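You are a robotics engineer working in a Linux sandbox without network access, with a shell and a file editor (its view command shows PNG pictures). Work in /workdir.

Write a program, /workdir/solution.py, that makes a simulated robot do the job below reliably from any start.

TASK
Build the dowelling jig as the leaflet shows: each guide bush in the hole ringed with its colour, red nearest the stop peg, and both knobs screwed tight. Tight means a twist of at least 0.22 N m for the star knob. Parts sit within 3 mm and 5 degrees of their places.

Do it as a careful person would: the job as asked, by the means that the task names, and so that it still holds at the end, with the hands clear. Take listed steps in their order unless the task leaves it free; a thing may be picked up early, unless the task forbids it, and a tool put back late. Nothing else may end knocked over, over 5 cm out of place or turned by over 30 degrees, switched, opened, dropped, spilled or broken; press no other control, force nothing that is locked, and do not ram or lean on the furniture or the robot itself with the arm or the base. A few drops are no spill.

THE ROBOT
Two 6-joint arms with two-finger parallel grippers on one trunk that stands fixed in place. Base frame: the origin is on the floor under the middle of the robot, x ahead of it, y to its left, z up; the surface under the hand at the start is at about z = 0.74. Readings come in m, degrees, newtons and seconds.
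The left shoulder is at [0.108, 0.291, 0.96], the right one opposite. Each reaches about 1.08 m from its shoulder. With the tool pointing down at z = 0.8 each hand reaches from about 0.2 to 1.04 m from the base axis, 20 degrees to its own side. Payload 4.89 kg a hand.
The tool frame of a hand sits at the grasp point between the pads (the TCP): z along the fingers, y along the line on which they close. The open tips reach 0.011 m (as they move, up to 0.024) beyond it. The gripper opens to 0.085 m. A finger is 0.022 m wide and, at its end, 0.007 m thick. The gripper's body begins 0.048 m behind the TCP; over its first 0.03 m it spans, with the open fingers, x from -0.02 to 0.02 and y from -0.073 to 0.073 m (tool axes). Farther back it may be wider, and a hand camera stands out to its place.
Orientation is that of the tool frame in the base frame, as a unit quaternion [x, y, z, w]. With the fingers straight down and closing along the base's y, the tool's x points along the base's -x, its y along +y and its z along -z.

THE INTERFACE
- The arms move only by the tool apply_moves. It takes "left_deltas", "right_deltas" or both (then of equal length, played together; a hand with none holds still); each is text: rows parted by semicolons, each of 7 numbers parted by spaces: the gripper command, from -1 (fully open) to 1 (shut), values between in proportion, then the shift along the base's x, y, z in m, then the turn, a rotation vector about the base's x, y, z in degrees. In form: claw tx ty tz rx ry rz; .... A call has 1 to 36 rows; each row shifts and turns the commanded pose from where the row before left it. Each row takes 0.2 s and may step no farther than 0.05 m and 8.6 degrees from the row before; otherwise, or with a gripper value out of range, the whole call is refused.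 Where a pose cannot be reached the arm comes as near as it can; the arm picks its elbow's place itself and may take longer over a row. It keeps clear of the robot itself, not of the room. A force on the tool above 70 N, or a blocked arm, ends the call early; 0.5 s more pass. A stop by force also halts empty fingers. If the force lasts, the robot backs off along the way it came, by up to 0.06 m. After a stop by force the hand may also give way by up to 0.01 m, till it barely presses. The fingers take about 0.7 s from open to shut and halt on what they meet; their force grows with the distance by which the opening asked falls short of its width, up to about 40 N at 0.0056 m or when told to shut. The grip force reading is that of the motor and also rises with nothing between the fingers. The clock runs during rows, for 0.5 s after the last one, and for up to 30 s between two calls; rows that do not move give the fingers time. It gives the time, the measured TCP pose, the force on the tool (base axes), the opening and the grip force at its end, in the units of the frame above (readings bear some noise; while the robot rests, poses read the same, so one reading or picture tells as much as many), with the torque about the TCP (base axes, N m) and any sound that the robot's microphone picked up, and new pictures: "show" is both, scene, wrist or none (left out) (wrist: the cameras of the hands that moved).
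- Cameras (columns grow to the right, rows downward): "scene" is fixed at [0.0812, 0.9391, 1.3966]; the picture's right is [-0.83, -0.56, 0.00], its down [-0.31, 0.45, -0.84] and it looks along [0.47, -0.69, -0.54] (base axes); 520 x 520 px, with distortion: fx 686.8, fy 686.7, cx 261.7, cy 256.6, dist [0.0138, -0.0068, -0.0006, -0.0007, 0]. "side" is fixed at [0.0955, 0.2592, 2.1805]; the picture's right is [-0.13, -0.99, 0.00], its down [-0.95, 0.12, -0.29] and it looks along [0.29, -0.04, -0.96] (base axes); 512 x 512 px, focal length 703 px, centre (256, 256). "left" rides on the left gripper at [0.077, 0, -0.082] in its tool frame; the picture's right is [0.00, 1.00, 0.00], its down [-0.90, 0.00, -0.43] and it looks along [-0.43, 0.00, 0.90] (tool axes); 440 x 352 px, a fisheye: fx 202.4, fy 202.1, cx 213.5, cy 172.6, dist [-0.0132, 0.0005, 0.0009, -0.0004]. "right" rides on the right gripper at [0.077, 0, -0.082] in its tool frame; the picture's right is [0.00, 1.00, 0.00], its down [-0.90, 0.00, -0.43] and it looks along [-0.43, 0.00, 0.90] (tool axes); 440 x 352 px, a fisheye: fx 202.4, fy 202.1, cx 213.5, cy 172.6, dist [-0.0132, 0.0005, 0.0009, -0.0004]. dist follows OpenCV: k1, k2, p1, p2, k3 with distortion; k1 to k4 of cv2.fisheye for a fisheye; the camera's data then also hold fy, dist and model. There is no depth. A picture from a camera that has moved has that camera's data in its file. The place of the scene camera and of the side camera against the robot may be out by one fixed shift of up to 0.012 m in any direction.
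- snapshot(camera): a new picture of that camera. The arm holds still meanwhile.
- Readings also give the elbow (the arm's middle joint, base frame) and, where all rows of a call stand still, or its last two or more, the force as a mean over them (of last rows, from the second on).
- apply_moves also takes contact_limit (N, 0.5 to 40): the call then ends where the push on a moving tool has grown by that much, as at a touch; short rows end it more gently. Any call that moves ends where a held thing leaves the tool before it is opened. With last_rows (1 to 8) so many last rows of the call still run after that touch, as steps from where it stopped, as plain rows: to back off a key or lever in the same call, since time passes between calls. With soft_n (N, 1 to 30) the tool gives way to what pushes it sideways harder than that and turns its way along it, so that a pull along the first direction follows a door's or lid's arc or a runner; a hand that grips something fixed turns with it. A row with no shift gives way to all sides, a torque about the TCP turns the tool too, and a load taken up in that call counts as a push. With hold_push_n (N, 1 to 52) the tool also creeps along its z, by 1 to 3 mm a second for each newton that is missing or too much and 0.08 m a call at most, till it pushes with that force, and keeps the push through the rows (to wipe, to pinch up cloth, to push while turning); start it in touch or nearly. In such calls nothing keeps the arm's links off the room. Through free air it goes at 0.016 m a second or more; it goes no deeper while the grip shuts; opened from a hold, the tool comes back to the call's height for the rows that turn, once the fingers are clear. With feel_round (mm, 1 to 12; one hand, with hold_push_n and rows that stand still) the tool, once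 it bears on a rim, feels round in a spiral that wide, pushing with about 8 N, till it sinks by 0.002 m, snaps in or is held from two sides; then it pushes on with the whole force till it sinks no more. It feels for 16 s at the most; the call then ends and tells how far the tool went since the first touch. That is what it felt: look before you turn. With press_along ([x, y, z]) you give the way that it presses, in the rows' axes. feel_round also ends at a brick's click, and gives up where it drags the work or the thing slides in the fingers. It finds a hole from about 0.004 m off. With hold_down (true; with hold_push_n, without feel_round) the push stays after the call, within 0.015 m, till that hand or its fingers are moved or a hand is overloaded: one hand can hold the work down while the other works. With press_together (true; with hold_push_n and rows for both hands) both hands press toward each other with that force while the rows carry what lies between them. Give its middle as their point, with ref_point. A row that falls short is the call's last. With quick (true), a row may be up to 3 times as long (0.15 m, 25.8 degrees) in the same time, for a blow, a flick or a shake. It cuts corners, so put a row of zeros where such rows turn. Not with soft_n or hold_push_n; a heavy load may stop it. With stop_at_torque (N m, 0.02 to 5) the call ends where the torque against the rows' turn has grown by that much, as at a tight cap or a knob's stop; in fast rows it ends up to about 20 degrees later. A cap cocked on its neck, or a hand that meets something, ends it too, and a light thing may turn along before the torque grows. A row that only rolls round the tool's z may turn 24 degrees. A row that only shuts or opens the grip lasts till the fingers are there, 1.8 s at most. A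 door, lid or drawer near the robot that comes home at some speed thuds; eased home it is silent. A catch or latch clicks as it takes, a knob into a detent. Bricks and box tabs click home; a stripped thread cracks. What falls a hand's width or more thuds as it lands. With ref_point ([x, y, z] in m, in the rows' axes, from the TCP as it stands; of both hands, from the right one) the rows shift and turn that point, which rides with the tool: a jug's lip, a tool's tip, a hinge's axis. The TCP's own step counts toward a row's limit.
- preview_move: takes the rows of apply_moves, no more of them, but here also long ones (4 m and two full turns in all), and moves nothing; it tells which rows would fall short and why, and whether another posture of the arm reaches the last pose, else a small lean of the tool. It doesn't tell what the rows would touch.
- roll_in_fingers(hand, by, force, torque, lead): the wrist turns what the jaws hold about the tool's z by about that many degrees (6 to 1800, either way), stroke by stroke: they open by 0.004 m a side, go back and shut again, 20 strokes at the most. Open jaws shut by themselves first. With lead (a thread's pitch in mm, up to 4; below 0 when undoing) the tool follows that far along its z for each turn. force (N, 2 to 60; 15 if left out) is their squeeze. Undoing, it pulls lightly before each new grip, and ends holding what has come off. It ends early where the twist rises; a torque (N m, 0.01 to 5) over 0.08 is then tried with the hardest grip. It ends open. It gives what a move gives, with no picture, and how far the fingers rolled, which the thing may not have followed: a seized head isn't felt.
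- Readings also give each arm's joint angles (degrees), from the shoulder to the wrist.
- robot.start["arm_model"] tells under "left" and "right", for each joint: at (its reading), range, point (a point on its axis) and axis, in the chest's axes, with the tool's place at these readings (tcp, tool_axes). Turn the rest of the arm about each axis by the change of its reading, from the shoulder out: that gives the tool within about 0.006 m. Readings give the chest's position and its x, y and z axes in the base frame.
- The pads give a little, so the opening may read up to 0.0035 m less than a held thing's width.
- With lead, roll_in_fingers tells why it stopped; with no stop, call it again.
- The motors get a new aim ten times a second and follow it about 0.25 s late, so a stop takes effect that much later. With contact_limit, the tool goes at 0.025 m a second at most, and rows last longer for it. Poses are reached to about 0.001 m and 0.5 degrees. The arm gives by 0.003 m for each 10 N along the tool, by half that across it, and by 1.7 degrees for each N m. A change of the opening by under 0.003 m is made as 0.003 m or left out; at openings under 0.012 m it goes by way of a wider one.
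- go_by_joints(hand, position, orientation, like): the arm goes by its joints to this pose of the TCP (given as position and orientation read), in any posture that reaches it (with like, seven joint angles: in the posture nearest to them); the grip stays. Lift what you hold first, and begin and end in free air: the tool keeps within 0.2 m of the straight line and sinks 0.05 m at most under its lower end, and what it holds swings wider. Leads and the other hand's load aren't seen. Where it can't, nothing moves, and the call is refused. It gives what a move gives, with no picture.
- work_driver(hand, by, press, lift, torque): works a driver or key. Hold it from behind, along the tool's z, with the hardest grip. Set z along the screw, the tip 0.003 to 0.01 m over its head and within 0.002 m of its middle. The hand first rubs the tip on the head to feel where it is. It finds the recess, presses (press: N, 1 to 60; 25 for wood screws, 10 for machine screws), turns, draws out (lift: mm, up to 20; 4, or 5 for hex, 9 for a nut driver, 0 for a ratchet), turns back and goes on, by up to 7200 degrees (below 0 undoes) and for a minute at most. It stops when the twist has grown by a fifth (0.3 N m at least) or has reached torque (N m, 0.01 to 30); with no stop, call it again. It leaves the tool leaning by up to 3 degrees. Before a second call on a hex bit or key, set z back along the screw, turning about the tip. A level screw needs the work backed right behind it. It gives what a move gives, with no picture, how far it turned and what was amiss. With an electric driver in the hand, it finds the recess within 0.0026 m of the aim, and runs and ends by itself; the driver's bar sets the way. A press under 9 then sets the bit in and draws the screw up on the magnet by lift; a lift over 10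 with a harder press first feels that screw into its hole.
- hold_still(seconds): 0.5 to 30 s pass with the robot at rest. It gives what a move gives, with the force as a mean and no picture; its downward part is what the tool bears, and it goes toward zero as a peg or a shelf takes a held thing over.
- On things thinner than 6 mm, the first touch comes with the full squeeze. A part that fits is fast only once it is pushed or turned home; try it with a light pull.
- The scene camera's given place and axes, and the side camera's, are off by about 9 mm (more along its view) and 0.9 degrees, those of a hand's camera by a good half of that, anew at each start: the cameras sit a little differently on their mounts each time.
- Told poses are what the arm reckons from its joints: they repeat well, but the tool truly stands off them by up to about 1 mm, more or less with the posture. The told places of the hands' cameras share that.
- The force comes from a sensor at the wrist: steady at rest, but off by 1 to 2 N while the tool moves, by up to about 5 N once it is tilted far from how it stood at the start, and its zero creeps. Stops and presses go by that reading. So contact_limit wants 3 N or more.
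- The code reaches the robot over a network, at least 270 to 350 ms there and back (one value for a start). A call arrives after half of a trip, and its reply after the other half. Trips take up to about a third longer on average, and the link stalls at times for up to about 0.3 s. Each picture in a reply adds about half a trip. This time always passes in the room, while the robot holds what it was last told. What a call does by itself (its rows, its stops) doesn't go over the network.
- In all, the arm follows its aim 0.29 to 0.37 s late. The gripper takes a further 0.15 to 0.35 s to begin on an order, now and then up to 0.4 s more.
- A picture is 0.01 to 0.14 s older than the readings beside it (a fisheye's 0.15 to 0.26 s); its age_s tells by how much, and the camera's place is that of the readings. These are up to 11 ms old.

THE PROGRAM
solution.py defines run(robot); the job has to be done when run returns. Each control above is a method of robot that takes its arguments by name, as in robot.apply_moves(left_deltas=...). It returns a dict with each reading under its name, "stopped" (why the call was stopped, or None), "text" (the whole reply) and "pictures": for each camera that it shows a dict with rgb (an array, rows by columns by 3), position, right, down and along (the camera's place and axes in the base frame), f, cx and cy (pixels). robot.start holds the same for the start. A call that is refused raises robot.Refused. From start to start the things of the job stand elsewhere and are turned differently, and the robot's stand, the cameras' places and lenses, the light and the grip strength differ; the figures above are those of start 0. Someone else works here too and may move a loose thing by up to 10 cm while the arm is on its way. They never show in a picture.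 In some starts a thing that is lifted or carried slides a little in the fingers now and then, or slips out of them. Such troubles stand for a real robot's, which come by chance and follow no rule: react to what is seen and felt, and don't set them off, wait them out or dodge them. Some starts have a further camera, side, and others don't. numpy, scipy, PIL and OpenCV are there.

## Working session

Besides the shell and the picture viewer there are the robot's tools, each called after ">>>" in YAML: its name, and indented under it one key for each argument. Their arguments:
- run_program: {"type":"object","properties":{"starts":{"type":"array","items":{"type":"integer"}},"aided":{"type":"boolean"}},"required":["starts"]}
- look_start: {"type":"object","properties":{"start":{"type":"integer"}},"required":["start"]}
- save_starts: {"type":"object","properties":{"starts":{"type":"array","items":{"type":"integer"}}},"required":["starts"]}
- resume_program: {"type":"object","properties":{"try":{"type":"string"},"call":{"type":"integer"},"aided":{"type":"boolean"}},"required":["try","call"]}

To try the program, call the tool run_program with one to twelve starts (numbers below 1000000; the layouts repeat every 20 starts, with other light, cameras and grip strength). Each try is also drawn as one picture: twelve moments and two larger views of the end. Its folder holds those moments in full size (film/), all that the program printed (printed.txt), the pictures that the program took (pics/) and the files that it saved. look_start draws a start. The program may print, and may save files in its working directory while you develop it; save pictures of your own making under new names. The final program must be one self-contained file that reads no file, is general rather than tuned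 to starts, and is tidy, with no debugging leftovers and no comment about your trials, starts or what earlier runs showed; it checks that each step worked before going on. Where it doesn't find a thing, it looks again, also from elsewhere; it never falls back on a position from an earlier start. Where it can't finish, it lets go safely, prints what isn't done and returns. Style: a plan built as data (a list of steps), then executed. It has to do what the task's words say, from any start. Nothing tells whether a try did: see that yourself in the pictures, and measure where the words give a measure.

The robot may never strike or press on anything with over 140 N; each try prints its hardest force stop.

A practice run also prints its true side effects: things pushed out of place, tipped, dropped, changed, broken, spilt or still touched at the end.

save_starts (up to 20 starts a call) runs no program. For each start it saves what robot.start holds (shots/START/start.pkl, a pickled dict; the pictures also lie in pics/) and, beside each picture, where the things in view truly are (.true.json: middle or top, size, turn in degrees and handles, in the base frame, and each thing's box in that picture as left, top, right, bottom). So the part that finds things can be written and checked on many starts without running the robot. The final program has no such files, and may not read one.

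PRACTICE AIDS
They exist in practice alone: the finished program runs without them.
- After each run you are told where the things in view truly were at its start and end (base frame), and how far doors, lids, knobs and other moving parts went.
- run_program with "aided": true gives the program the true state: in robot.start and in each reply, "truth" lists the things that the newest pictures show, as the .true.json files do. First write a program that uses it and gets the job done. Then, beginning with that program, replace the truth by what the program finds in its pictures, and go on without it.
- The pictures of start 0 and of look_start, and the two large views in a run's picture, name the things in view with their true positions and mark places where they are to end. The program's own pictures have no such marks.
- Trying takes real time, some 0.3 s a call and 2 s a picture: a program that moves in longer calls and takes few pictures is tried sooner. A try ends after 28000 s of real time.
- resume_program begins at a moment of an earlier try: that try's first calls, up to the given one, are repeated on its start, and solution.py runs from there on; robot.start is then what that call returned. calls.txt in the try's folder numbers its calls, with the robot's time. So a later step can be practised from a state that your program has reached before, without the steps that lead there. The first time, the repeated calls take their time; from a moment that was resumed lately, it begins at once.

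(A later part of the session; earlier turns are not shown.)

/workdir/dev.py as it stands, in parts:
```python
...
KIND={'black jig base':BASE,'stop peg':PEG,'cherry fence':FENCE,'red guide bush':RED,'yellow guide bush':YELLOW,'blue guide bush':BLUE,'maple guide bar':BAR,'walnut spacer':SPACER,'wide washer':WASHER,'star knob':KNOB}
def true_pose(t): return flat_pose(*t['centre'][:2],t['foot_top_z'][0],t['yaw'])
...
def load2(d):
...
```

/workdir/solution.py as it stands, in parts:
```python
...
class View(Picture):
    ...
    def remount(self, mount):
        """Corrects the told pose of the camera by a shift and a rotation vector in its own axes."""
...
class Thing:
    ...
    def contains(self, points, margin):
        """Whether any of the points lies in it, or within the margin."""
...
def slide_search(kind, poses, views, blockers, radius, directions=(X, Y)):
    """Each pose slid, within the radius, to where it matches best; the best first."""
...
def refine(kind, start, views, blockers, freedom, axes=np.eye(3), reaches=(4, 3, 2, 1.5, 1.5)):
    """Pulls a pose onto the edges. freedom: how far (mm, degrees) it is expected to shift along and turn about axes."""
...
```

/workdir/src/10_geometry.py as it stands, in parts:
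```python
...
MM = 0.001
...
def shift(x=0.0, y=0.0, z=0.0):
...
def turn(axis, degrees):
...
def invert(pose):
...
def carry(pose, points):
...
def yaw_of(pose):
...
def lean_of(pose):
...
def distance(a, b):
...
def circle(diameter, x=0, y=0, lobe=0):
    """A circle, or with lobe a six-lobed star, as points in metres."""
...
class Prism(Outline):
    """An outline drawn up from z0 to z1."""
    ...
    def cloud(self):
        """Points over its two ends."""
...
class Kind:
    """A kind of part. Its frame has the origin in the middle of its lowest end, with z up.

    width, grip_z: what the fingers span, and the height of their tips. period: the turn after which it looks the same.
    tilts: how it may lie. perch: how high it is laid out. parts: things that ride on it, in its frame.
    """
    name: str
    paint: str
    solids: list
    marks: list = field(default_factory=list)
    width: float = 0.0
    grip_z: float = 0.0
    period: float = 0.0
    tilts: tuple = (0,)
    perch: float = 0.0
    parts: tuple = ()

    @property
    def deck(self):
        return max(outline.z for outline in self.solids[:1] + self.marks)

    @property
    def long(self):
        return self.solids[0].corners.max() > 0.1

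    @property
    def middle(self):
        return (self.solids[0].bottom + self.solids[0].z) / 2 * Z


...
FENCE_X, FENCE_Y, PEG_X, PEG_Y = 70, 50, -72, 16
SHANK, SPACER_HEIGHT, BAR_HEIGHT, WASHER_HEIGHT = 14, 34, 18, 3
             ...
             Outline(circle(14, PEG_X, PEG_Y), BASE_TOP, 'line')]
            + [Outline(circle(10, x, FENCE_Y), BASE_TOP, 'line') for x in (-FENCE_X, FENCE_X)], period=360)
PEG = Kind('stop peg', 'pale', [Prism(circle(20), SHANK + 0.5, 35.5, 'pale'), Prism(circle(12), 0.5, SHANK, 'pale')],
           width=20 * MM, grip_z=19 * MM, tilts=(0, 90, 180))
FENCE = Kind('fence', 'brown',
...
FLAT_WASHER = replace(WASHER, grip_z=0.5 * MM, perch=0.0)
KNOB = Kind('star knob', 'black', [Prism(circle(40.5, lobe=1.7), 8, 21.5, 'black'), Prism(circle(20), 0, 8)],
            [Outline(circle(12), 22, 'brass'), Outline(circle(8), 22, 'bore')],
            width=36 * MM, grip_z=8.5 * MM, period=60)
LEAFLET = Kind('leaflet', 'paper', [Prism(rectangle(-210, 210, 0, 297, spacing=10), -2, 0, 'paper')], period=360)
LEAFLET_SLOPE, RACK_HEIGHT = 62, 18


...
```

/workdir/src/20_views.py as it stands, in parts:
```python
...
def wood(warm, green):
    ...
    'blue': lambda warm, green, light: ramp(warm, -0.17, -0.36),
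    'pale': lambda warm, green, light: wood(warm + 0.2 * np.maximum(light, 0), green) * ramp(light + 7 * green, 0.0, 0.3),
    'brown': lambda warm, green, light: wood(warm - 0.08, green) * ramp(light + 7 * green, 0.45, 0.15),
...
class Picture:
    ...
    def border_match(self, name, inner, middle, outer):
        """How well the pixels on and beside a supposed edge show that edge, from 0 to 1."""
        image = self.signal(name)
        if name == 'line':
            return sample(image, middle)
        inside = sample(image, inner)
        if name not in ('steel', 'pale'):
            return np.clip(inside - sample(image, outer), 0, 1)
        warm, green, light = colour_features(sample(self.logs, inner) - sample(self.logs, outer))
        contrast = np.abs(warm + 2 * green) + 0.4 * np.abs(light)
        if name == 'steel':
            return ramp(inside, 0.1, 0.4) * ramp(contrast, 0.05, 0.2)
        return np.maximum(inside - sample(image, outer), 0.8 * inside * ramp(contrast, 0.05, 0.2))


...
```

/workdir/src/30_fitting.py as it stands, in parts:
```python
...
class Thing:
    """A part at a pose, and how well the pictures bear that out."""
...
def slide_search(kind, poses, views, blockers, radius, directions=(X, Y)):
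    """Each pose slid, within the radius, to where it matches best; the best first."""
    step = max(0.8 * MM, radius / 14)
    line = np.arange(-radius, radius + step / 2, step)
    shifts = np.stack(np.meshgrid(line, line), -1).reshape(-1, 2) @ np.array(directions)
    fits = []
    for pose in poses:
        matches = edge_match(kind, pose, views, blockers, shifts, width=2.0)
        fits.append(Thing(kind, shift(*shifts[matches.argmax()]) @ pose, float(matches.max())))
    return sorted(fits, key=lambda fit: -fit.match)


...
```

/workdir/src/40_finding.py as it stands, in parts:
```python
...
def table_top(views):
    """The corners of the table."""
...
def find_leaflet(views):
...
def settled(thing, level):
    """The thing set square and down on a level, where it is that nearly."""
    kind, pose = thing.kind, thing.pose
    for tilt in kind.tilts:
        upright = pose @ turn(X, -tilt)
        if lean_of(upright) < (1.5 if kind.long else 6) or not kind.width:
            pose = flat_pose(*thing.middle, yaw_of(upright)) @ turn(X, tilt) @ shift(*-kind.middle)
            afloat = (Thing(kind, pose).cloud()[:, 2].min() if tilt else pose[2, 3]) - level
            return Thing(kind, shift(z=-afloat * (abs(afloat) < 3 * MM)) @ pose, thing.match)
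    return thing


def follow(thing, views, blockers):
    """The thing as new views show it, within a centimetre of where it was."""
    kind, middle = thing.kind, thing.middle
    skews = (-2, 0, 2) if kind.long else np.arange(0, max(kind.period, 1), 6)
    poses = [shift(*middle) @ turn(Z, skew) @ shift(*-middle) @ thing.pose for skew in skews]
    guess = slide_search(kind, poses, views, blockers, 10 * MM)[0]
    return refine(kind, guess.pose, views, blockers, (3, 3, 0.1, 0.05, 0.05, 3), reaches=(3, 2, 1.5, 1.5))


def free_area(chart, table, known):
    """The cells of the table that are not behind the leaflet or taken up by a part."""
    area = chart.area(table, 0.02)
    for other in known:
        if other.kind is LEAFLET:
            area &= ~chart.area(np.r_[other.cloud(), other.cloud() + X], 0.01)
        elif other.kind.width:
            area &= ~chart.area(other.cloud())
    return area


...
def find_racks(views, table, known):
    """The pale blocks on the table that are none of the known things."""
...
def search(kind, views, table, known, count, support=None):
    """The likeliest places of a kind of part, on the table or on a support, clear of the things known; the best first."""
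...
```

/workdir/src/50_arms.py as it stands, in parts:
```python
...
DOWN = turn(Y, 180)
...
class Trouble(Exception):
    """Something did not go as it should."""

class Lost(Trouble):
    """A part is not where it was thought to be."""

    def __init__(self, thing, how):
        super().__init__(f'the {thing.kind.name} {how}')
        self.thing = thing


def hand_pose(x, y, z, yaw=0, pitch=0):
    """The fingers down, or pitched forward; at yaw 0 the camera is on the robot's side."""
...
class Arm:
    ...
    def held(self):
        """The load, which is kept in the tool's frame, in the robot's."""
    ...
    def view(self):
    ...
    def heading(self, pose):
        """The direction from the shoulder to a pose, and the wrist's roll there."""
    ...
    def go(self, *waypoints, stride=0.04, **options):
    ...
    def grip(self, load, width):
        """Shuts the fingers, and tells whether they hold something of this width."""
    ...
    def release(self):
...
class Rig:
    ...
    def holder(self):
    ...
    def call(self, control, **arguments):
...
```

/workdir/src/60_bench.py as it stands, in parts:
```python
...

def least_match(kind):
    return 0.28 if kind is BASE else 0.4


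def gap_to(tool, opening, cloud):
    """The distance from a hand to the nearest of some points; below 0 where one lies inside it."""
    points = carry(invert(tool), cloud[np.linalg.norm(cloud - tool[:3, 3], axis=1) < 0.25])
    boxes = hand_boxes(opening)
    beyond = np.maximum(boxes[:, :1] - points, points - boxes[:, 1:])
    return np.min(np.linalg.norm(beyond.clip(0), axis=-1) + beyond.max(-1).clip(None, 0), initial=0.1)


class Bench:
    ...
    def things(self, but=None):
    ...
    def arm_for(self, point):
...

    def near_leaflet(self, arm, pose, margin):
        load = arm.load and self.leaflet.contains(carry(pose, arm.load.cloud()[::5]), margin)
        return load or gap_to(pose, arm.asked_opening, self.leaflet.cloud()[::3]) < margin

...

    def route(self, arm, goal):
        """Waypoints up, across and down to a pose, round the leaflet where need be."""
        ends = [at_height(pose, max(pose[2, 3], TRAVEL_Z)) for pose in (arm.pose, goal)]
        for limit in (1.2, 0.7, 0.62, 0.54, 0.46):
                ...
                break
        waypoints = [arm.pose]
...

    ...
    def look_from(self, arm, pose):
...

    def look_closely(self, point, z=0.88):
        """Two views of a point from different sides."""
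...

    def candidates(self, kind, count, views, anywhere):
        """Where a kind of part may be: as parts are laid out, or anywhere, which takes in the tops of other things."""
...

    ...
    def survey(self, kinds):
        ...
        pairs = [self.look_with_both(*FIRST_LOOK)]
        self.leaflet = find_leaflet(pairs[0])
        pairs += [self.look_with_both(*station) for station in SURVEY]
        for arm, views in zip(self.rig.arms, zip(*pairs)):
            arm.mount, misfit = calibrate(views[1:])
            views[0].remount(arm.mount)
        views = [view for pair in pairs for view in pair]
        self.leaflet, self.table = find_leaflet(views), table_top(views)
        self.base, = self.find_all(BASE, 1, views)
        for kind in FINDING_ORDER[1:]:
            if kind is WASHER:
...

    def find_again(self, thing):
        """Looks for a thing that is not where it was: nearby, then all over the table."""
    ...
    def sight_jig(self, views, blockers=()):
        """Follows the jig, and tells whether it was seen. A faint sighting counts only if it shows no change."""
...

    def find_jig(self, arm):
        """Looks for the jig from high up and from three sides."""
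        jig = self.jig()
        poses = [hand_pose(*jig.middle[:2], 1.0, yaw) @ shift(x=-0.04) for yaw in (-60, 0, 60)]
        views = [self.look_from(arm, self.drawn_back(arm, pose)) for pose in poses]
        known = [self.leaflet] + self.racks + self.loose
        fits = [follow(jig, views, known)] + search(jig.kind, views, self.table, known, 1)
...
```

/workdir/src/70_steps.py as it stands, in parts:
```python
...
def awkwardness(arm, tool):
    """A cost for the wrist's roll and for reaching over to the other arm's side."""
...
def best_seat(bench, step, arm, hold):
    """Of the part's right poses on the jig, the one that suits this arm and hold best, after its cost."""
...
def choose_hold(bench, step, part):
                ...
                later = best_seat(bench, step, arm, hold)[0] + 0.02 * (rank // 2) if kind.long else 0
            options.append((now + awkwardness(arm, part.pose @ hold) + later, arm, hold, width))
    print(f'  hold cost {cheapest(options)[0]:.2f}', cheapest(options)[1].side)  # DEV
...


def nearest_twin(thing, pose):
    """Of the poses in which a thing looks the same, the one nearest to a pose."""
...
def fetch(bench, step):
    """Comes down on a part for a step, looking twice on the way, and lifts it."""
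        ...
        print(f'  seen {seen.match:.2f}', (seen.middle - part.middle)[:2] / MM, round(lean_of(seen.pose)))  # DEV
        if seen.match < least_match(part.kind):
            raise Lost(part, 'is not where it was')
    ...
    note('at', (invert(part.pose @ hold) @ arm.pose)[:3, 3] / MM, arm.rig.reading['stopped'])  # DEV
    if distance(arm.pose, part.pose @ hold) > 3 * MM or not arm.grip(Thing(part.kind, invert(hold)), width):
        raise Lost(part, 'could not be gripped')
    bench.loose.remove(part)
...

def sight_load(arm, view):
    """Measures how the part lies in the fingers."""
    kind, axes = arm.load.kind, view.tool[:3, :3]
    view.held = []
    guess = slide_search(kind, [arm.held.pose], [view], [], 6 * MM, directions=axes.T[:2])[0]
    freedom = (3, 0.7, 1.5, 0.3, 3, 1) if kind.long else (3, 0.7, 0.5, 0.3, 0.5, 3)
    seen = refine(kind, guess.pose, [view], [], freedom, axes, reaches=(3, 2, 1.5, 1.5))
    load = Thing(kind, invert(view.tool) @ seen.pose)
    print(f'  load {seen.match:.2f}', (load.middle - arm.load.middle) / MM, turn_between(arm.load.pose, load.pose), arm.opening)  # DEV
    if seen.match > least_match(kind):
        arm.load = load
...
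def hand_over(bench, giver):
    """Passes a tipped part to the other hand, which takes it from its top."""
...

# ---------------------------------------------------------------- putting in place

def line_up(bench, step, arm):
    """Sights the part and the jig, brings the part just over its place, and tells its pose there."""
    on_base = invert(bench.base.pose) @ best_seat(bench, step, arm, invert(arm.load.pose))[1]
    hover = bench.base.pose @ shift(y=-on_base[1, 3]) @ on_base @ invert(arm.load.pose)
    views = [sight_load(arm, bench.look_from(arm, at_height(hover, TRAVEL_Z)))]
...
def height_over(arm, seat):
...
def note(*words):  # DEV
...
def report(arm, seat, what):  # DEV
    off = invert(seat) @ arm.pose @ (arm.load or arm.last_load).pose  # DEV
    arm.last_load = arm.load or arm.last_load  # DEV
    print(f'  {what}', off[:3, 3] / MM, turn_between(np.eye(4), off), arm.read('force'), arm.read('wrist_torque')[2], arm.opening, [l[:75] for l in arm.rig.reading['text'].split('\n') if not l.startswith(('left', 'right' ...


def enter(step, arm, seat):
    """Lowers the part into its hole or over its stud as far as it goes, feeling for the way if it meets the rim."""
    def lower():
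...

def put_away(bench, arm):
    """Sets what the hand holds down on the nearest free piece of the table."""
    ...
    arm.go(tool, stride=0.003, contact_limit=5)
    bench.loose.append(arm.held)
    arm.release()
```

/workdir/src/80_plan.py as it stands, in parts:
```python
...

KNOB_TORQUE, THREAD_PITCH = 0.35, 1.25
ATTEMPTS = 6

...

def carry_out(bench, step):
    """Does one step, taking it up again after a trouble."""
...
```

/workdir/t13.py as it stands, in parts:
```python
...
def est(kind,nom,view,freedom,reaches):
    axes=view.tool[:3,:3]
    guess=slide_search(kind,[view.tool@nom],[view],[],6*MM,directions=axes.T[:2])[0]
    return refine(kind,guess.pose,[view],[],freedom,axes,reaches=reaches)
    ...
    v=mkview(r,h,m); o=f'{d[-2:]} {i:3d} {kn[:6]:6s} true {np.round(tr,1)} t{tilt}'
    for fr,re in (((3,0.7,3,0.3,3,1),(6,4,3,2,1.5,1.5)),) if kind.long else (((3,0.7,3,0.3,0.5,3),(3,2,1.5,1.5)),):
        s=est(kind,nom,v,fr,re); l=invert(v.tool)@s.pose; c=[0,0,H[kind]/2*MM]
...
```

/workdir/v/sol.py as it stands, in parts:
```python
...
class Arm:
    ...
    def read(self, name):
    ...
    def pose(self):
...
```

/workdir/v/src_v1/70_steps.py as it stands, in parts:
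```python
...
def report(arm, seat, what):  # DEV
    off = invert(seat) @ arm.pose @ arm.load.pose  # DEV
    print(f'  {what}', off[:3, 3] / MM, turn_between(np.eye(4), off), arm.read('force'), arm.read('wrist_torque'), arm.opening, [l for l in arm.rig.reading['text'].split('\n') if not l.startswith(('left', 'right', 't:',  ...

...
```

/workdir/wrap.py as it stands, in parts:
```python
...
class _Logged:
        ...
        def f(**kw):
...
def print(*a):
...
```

View /workdir/v/m.png

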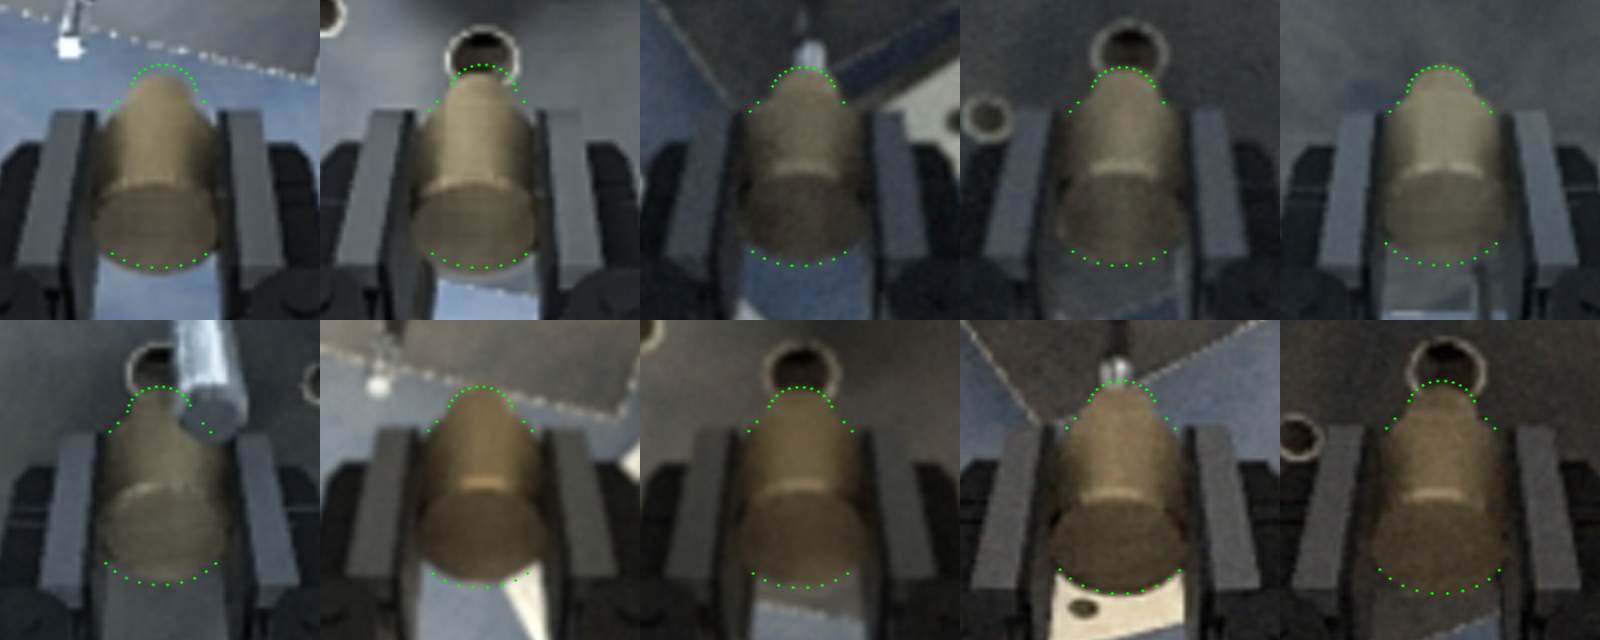

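```bash
cd /workdir; python3 - <<'E'
def sub(f,a,b,n=1):
    s=open(f).read(); assert s.count(a)>=1,(f,a); open(f,'w').write(s.replace(a,b) if n==0 else s.replace(a,b,n))
sub('src/10_geometry.py',"[Prism(circle(20), SHANK + 0.5, 35.5, 'pale'), Prism(circle(12), 0.5, SHANK, 'pale')]","[Prism(circle(20), SHANK + 0.5, 35.5, 'wood'), Prism(circle(12), 0.5, SHANK, 'wood')]")
sub('src/20_views.py',"    'pale': lambda","    'wood': lambda warm, green, light: wood(warm - 0.08 + 0.2 * np.maximum(light, 0), green),\n    'pale': lambda")
sub('src/20_views.py',"if name not in ('steel', 'pale'):","if name not in ('steel', 'pale', 'wood'):")
sub('src/40_finding.py',"shift(z=-afloat * (abs(afloat) < 3 * MM))","shift(z=-afloat * (afloat < 3 * MM))")
sub('src/30_fitting.py','''    shifts = np.stack(np.meshgrid(line, line), -1).reshape(-1, 2) @ np.array(directions)''','''    shifts = np.stack(np.meshgrid(*[line] * len(directions)), -1).reshape(-1, len(directions)) @ np.array(directions)''')
s=open('t13.py').read()
s=s.replace("6*MM,directions=axes.T[:2])","6*MM,directions=axes.T[:1] if kind.long else axes.T[2:])")
s=s.replace("((3,0.7,3,0.3,3,1),(6,4,3,2,1.5,1.5)),)","((2,0.4,1.5,0.3,3,1),(5,3,2,1.5)),)").replace("(((3,0.7,3,0.3,0.5,3),(3,2,1.5,1.5)),)","(((0.5,0.4,2.5,0.3,0.5,3),(2,1.5,1.5)),)")
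open('t13.py','w').write(s)
E
python3 t13.py | sort -k3,3 -s | cut -c1-80
cat > t15.py <<'E'
from dev import *
o=[]
for s in sys.argv[1:]:
    V,T,_,_=load2(s)
    lf=find_leaflet(V); tab=table_top(V); tab[:,0]=tab[:,0].clip(None,lf.pose[0,3]+0.12)
    known=[lf]+[Thing(KIND[t['name']],true_pose(t)) for t in T if KIND.get(t['name']) not in (None,PEG)]
    known+=[r for r in find_racks(V,tab,known)]
    t=[t for t in T if 'peg' in t['name']][0]
    print(s,t['tilt'],[(round(float(f.match),2),round(np.linalg.norm(carry(f.pose,[0,0,0.018])-t['centre'])/MM),round(lean_of(f.pose))) for f in search(PEG,V,tab,known,1)[:3]])
E
python3 t15.py 009_start{40,42,43,46,48,54,57,58} 011_start{60,65,68,77,78,63}
```

```text
68 105 blue b true [1.4 0.1 1.4] t1 | 0.76 [-0.1  0.1  1.2] -0.0
68 106 blue b true [ 0.7 -0.8  0.9] t0 | 0.61 [-0.   0.1  1. ] 0.0
78 135 blue b true [-0.7 -0.4 -0.9] t1 | 0.88 [-0.  -0.3 -1.4] 0.0
78 136 blue b true [-1.5  0.1 -0.6] t0 | 0.74 [-0.1 -0.3 -1.1] -0.0
60  48 fence  true [0.6 0.7 2.5] t0 | 0.86 [-0.1  0.2  0.9] -1.6
60  49 fence  true [0.8 0.  3.4] t1 | 0.93 [-0.1  0.   0.5] -1.8
65  45 fence  true [ 0.9  0.5 -0.9] t1 | 0.94 [ 0.2 -0.4 -0.4] -0.4
65  46 fence  true [ 0.6 -0.4 -0.6] t1 | 0.89 [-0.8  0.  -1.8] 0.2
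68  28 fence  true [-0.5 -0.4 -4.6] t1 | 0.52 [-0.4  0.1 -0.5] 1.0
68  29 fence  true [-0.3 -0.7 -4.8] t1 | 0.71 [-0.3  0.3 -0.5] 1.1
77  37 fence  true [ 0.2 -0.2  4. ] t3 | 0.75 [-0.6  0.3 -0.4] 1.1
77  38 fence  true [ 1.1 -0.2  4. ] t2 | 0.85 [-1.   0.3 -0.6] 2.0
78  35 fence  true [-0.   0.  -0.2] t1 | 0.90 [ 0.3 -0.2 -0.3] 0.1
78  36 fence  true [ 0.   0.4 -0.6] t1 | 0.68 [-0.7  0.1 -0.6] 2.4
68  67 guide  true [0.9 0.5 0.2] t0 | 0.87 [-0.5  0.4  0.5] 0.2
68  68 guide  true [0.3 0.5 0.8] t0 | 0.90 [-1.   0.3  0.3] 0.2
78  83 guide  true [-1.3 -0.2 -0.6] t1 | 0.88 [-0.2 -0.3 -0.9] -0.2
78  84 guide  true [-0.6 -0.4 -0.3] t2 | 0.90 [ 0.1 -0.3 -1. ] -0.1
68  80 red bu true [-0.5 -0.1  0.2] t0 | 0.70 [-0.1  0.2  0.2] 0.0
68  81 red bu true [-0.4  0.1  0.1] t1 | 0.69 [-0.   0.2 -0.2] 0.0
78  95 red bu true [-0.5 -0.1 -0.2] t1 | 0.89 [-0.1  0.3  0.3] 0.0
78  96 red bu true [-0.7 -0.2 -0.4] t0 | 0.84 [-0.1  0.1 -0.1] -0.0
68  41 spacer true [-0.7 -0.1  0.5] t1 | 0.54 [-0.   0.3  1. ] 0.0
68  42 spacer true [-0.6  0.1  0.7] t1 | 0.46 [-0.   0.2  0.2] -0.0
78  50 spacer true [-1.6  0.1  0.2] t0 | 0.57 [-0.1  0.5  0.2] -0.0
78  51 spacer true [-1.   0.1  0.4] t1 | 0.50 [-0.   0.4  0. ] -0.0
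78 170 star k true [ 1.1  0.4 -0.6] t1 | 0.74 [0.1 0.1 0.5] -0.1
78 171 star k true [ 0.6  0.7 -1.6] t2 | 0.71 [-0.  -0.2 -0.6] -0.0
60  27 stop p true [-0.5  0.1 -1.3] t0 | 0.60 [-0.1  0.  -1.7] -0.1
60  28 stop p true [-1.  -0.  -0.7] t0 | 0.84 [-0.  -0.1 -1.7] -0.0
65  29 stop p true [-0.2 -0.5  1.3] t1 | 0.85 [-0.   0.2  0.8] -0.0
65  30 stop p true [-0.   0.1  1.1] t1 | 0.85 [-0.   0.1  0.2] -0.0
68  16 stop p true [0.6 0.2 1. ] t1 | 0.86 [-0.1  0.2  0.1] -0.0
68  17 stop p true [1.  0.  0.8] t1 | 0.69 [-0.   0.1  0.8] -0.1
77  24 stop p true [ 1.1 -0.  -0.5] t1 | 0.72 [-0.1  0.   1.1] -0.1
77  25 stop p true [ 1.1 -0.7 -0.7] t1 | 0.86 [-0.1 -0.   0.3] -0.0
78  22 stop p true [ 0.5  0.3 -0.8] t1 | 0.73 [-0.1 -0.  -0.6] -0.0
78  23 stop p true [ 1.1  0.1 -0.5] t1 | 0.82 [-0.  -0.  -1.8] 0.0
68 119 washer true [ 0.5 -0.4  0. ] t1 | 0.64 [0.  0.1 1. ] 0.0
68 120 washer true [ 0.6 -0.  -0.3] t0 | 0.62 [0.  0.3 1.6] -0.0
78 148 washer true [1.2 0.2 0.6] t1 | 0.47 [0.  0.  0.3] 0.0
78 149 washer true [ 1.3 -0.6  0.3] t1 | 0.46 [-0.  -0.1  0.4] 0.0
68  93 yellow true [-0.3  0.2  0.4] t0 | 0.73 [-0.1  0.4 -1.3] 0.0
68  94 yellow true [ 0.4 -0.4  0.1] t0 | 0.73 [-0.   0.2 -0.8] 0.0
78 111 yellow true [-0.1  0.1  3. ] t0 | 0.96 [-0.  -0.   3.8] -0.0
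78 112 yellow true [-0.4 -0.6  3. ] t0 | 0.83 [ 0.  -0.3  3.4] -0.0
009_start40 0 [(0.93, 1, 0), (0.6, 224, 90), (0.48, 290, 0)]
009_start42 0 [(0.92, 0, 0), (0.54, 240, 90), (0.48, 325, 0)]
009_start43 0 [(0.8, 1, 0), (0.48, 336, 90), (0.44, 230, 0)]
009_start46 0 [(0.87, 1, 0), (0.65, 480, 90), (0.48, 806, 90)]
009_start48 0 [(0.96, 1, 0), (0.5, 544, 180), (0.46, 818, 90)]
009_start54 0 [(0.78, 0, 0), (0.45, 716, 90), (0.42, 727, 90)]
009_start57 0 [(0.89, 0, 0), (0.64, 679, 90), (0.48, 638, 90)]
009_start58 0 [(0.77, 1, 0), (0.6, 696, 90), (0.57, 753, 90)]
011_start60 0 [(0.91, 1, 0), (0.65, 230, 90), (0.61, 298, 90)]
011_start65 90 [(0.86, 1, 90), (0.64, 740, 180), (0.51, 435, 90)]
011_start68 0 [(0.97, 1, 0), (0.58, 458, 90), (0.5, 546, 90)]
011_start77 0 [(0.92, 1, 0), (0.66, 694, 90), (0.54, 537, 90)]
011_start78 0 [(0.85, 2, 0), (0.62, 684, 0), (0.59, 688, 90)]
011_start63 0 [(0.87, 1, 0), (0.54, 353, 90), (0.41, 637, 0)]
```

```bash
cd /workdir; python3 - <<'E'
def sub(f,a,b,n=1):
    s=open(f).read(); assert s.count(a)>=1,(f,a); open(f,'w').write(s.replace(a,b) if n==0 else s.replace(a,b,n))
def between(f,a,b,new):
    s=open(f).read(); i=s.index(a); j=s.index(b,i) if b else len(s); open(f,'w').write(s[:i]+new+s[j:])
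g='src/10_geometry.py'
sub(g,"    tilts: how it may lie. perch: how high it is laid out. parts: things that ride on it, in its frame.","    tilts: how it may lie. perch: how high it is laid out. least_match: how clearly it must show to count as seen.\n    parts: things that ride on it, in its frame.")
sub(g,"    parts: tuple = ()\n","    least_match: float = 0.4\n    parts: tuple = ()\n")
sub(g,"for x in (-FENCE_X, FENCE_X)], period=360)","for x in (-FENCE_X, FENCE_X)],\n            period=360, least_match=0.28)")
sub(g,"width=20 * MM, grip_z=19 * MM, tilts=(0, 90, 180))","width=20 * MM, grip_z=19 * MM, tilts=(0, 90, 180), least_match=0.53)")
sub(g,"LEAFLET_SLOPE, RACK_HEIGHT = 62, 18","LEAFLET_SLOPE, RACK_HEIGHT = 62, 18\nWALL_BEHIND_LEAFLET = 0.23")
b='src/60_bench.py'
between(b,'def least_match','def gap_to','')
s=open(b).read().replace('least_match(kind)','kind.least_match').replace('near_leaflet','cramped'); open(b,'w').write(s)
between(b,'    def cramped','    def route','''    def cramped(self, arm, pose, margin):
        """Whether the hand or its load would come within a margin of the leaflet or of the wall behind it."""
        load = carry(pose, arm.load.cloud()[::5] if arm.load else np.zeros((1, 3)))
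        farthest = max(pose[0, 3] + max(0.085, 0.115 * pose[0, 0]), load[:, 0].max())
        return (farthest + margin > self.leaflet.pose[0, 3] + WALL_BEHIND_LEAFLET or self.leaflet.contains(load, margin)
                or gap_to(pose, arm.asked_opening, self.leaflet.cloud()[::3]) < margin)

    def drawn_back(self, arm, pose):
        """The pose, drawn back toward the robot until it has room."""
        while any(self.cramped(arm, shift(x=-back) @ pose, 0.035) for back in (0, 0.1, 0.2)) and pose[0, 3] > 0.35:
            pose = shift(x=-0.02) @ pose
        return pose

''')
between(b,'    def look_closely','    def candidates','''    def look_closely(self, point, z=0.88, yaws=(-50, 50), arm=None):
        """Views of a point from different sides."""
        arm = arm or self.arm_for(point)
        poses = [hand_pose(*point[:2], z, yaw) @ shift(x=-0.02) for yaw in yaws]
        if arm.heading(arm.pose)[1] > 0:
            poses.reverse()
        return [self.look_from(arm, self.drawn_back(arm, pose)) for pose in poses]

''')
sub(b,'''        self.leaflet = find_leaflet(pairs[0])
''','''        self.leaflet = find_leaflet(pairs[0])
        print('leaflet', self.leaflet.match, self.leaflet.pose[:3, 3])  # DEV
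''')
sub(b,'''            views[0].remount(arm.mount)
''','''            print('misfit', misfit)  # DEV
            views[0].remount(arm.mount)
''')
sub(b,'''table_top(views)
''','''table_top(views)
        self.table[:, 0] = self.table[:, 0].clip(None, self.leaflet.pose[0, 3] + WALL_BEHIND_LEAFLET - 0.11)
''')
between(b,'    def find_jig','        known = [self.leaflet]','''    def find_jig(self, arm):
        """Looks for the jig from high up and from three sides."""
        jig = self.jig()
        views = self.look_closely(jig.middle, 1.0, (-60, 0, 60), arm)
''')
f='src/40_finding.py'
between(f,'def follow','def free_area','''def follow(thing, views, blockers, rise=0.1, tip=0.05):
    """The thing as new views show it, within a centimetre of where it was. It may have risen (mm) and tipped (degrees)."""
    kind, middle = thing.kind, thing.middle
    skews = (-2, 0, 2) if kind.long else np.arange(0, max(kind.period, 1), 6)
    poses = [shift(*middle) @ turn(Z, skew) @ shift(*-middle) @ thing.pose for skew in skews]
    guess = slide_search(kind, poses, views, blockers, 10 * MM)[0]
    return refine(kind, guess.pose, views, blockers, (3, 3, rise, tip, tip, 3), reaches=(3, 2, 1.5, 1.5))


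''')
t='src/70_steps.py'
s=open(t).read().replace('least_match(part.kind)','part.kind.least_match').replace('least_match(kind)','kind.least_match'); open(t,'w').write(s)
sub(t,"            options.append((now + awkwardness(arm, part.pose @ hold) + later, arm, hold, width))","            cost = now + awkwardness(arm, part.pose @ hold) + 10 * bench.cramped(arm, part.pose @ hold, 0) + later\n            options.append((cost, arm, hold, width))")
sub(t,'''    if distance(arm.pose, part.pose @ hold) > 3 * MM or not arm.grip(Thing(part.kind, invert(hold)), width):
''','''    miss = carry(invert(arm.pose), (part.pose @ hold)[:3, 3])
    if np.linalg.norm(miss) > 3 * MM or not arm.grip(Thing(part.kind, shift(*miss * (1, 0, 1)) @ invert(hold)), width):
''')
between(t,'def sight_load','    load = Thing(kind, invert(view.tool)','''def sight_load(arm, view):
    """Measures how the part lies in the fingers. A short one can only have slid along them."""
    kind, axes = arm.load.kind, view.tool[:3, :3]
    view.held = []
    guess = slide_search(kind, [arm.held.pose], [view], [], 7 * MM, directions=[axes[:, 0 if kind.long else 2]])[0]
    freedom, reaches = ((2, 0.4, 1.5, 0.3, 3, 1), (5, 3, 2, 1.5)) if kind.long else ((0.5, 0.4, 2.5, 0.3, 0.5, 3), (2, 1.5, 1.5))
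    seen = refine(kind, guess.pose, [view], [], freedom, axes, reaches)
''')
between(t,'def line_up','    hover = bench.base.pose @ shift(y','''def line_up(bench, step, arm):
    """Sights the part and the jig, brings the part just over its place, and tells its pose there."""
    on_base = invert(bench.base.pose) @ best_seat(bench, step, arm, invert(arm.load.pose))[1]
''')
between(t,'def enter(','def put_away','''def lower(step, arm, seat):
    """Lowers the part toward its seat for as long as it gets on, and tells how high over it it is then."""
    goal, before = step.short or -1.5 * MM, np.inf
    while goal + MM < height_over(arm, seat) < before - MM:
        before = height_over(arm, seat)
        arm.go(shift(z=goal - before) @ arm.pose, stride=0.003, contact_limit=6)
        report(arm, seat, 'lowered')  # DEV
    return height_over(arm, seat)


def enter(step, arm, seat):
    """Lowers the part into its hole or over its stud, feeling for the way if it meets the rim."""
    if lower(step, arm, seat) > step.entry - 4 * MM:
        arm.go(rest=3, hold_push_n=10, feel_round=4)
        report(arm, seat, 'felt')  # DEV
        found = 'held from two sides' in arm.rig.reading['text']
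        if lower(step, arm, seat) > step.entry - (0 if found else 4 * MM):
            raise Misfit(f'the {step.name} does not go in')


def press_home(step, arm, seat):
    enter(step, arm, seat)
    for force in (12, 28):
        arm.go(rest=10, hold_push_n=force)
        report(arm, seat, 'pushed')  # DEV
        if height_over(arm, seat) < 1.5 * MM:
            break
    if height_over(arm, seat) > MOST_SLIDE:
        raise Misfit(f'the {step.name} does not go home')
    arm.release()


def slip_on(step, arm, seat):
    enter(step, arm, seat)
    arm.release()


def tighten(arm):
    """Rolls a knob in the fingers until it is tight."""
    for _ in range(4):
        text = arm.rig.call('roll_in_fingers', hand=arm.side, by=1800, force=15, torque=KNOB_TORQUE, lead=THREAD_PITCH)['text']
        note('rolled', arm.pose[:3, 3] / MM, [l for l in text.split('\\n') if not l.startswith(('left', 'right', 't:', 'chest', 'truth'))][-1:], text.split('rolled')[1][:7])  # DEV
        arm.asked_opening = arm.opening
        if 'torque asked for' in text:
            return True
    return False


def screw_tight(step, arm, seat):
    enter(step, arm, seat)
    arm.load = None
    if not tighten(arm):
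        raise Lost(Thing(step.kind, seat), 'does not come tight')


def check_seated(bench, step, arm):
    """Looks from two sides whether the part sits in its place, and from two more before it judges that it does not."""
    part = Thing(step.kind, bench.base.pose @ step.seat)
    for z, yaws in ((0.92, (-50, 50)), (0.9, (-100, 0, 100))):
        views = bench.look_closely(part.middle, z, yaws, arm)
        if not bench.sight_jig(views, [part]):
            bench.find_jig(arm)
        part.pose = bench.base.pose @ step.seat
        seen = follow(part, views, bench.things(), rise=3, tip=0.5)
        off = np.linalg.norm(carry(nearest_twin(seen, part.pose) if part.kind.long else at_yaw(seen.pose, part.pose), ends(part.kind)) - carry(part.pose, ends(part.kind)), axis=1).max()
        print(f'  placed {seen.match:.2f}', (invert(part.pose) @ seen.pose)[:3, 3] / MM, f'{off / MM:.1f}')  # DEV
        if seen.match > 0.22 and off < SEAT_TOLERANCE:
            spin = yaw_of(invert(part.pose) @ seen.pose) if part.kind is KNOB else 0
            return bench.fitted.append(Thing(part.kind, part.pose @ turn(Z, spin)))
    raise Lost(part, 'does not sit in its place')


''')
sub(t,"        off = np.linalg.norm(carry(nearest_twin(seen, part.pose) if part.kind.long else at_yaw(seen.pose, part.pose), ends(part.kind)) - carry(part.pose, ends(part.kind)), axis=1).max()\n",
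"        ends = [part.kind.middle + x * part.kind.long * X for x in (-0.1, 0.1)]\n        off = np.linalg.norm(carry(seen.pose, ends) - carry(part.pose, ends), axis=1).max()\n")
sub(t,'''    bench.loose.append(arm.held)
''','''    arm.go(rest=8, hold_push_n=5)
    bench.loose.append(Thing(FLAT_WASHER if arm.load.kind.perch else arm.load.kind, arm.held.pose))
''')
sub(t,'''# ---------------------------------------------------------------- putting in place
''','''# ---------------------------------------------------------------- putting in place

KNOB_TORQUE, THREAD_PITCH = 0.35, 1.25
MOST_SLIDE, SEAT_TOLERANCE = 9 * MM, 3 * MM

''')
sub(t,'''    off = invert(seat) @ arm.pose @ (arm.load or arm.last_load).pose  # DEV
    arm.last_load = arm.load or arm.last_load  # DEV
''','''    off = invert(seat) @ arm.pose @ arm.load.pose  # DEV
''')
sub(t,"[l[:75] for l in","[l[:14] + l[44:80] for l in")
sub('src/50_arms.py','''class Lost(''','''class Misfit(Trouble):
    """The part in the hand does not go into its place."""


class Lost(''')
p='src/80_plan.py'
sub(p,"KNOB_TORQUE, THREAD_PITCH = 0.35, 1.25\nATTEMPTS = 6","ATTEMPTS = 7")
between(p,'def carry_out','def run','''def put_in(bench, step):
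    """Takes a step's part, or goes on with it if it is in a hand, and puts it in its place. Tells which arm did."""
    rig = bench.rig
    if not rig.holder:
        fetch(bench, step)
    if lean_of(DOWN @ rig.holder.load.pose) > 45:
        hand_over(bench, rig.holder)
    arm = rig.holder
    step.action(step, arm, line_up(bench, step, arm))
    return arm


def carry_out(bench, step):
    """Does a step and checks it. A lost part is looked for, and one that twice fails to go in is gripped anew."""
    lost, placed_by, misfits = None, None, 0
    for _ in range(ATTEMPTS):
        try:
            if lost:
                bench.find_again(lost)
                lost = None
            if misfits == 2 and bench.rig.holder:
                misfits = 0
                put_away(bench, bench.rig.holder)
            placed_by = placed_by or put_in(bench, step)
            return check_seated(bench, step, placed_by)
        except Trouble as trouble:
            print(f'Trouble: {trouble}.')
            misfits += isinstance(trouble, Misfit)
            if isinstance(trouble, Lost):
                lost, placed_by, misfits = trouble.thing, None, 0
    raise Trouble(f'the {step.name} could not be fitted')


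''')
E
bash build.sh; python3 -m pyflakes solution.py 2>&1 | head
```

```text
python3.13: No module named pyflakes
```

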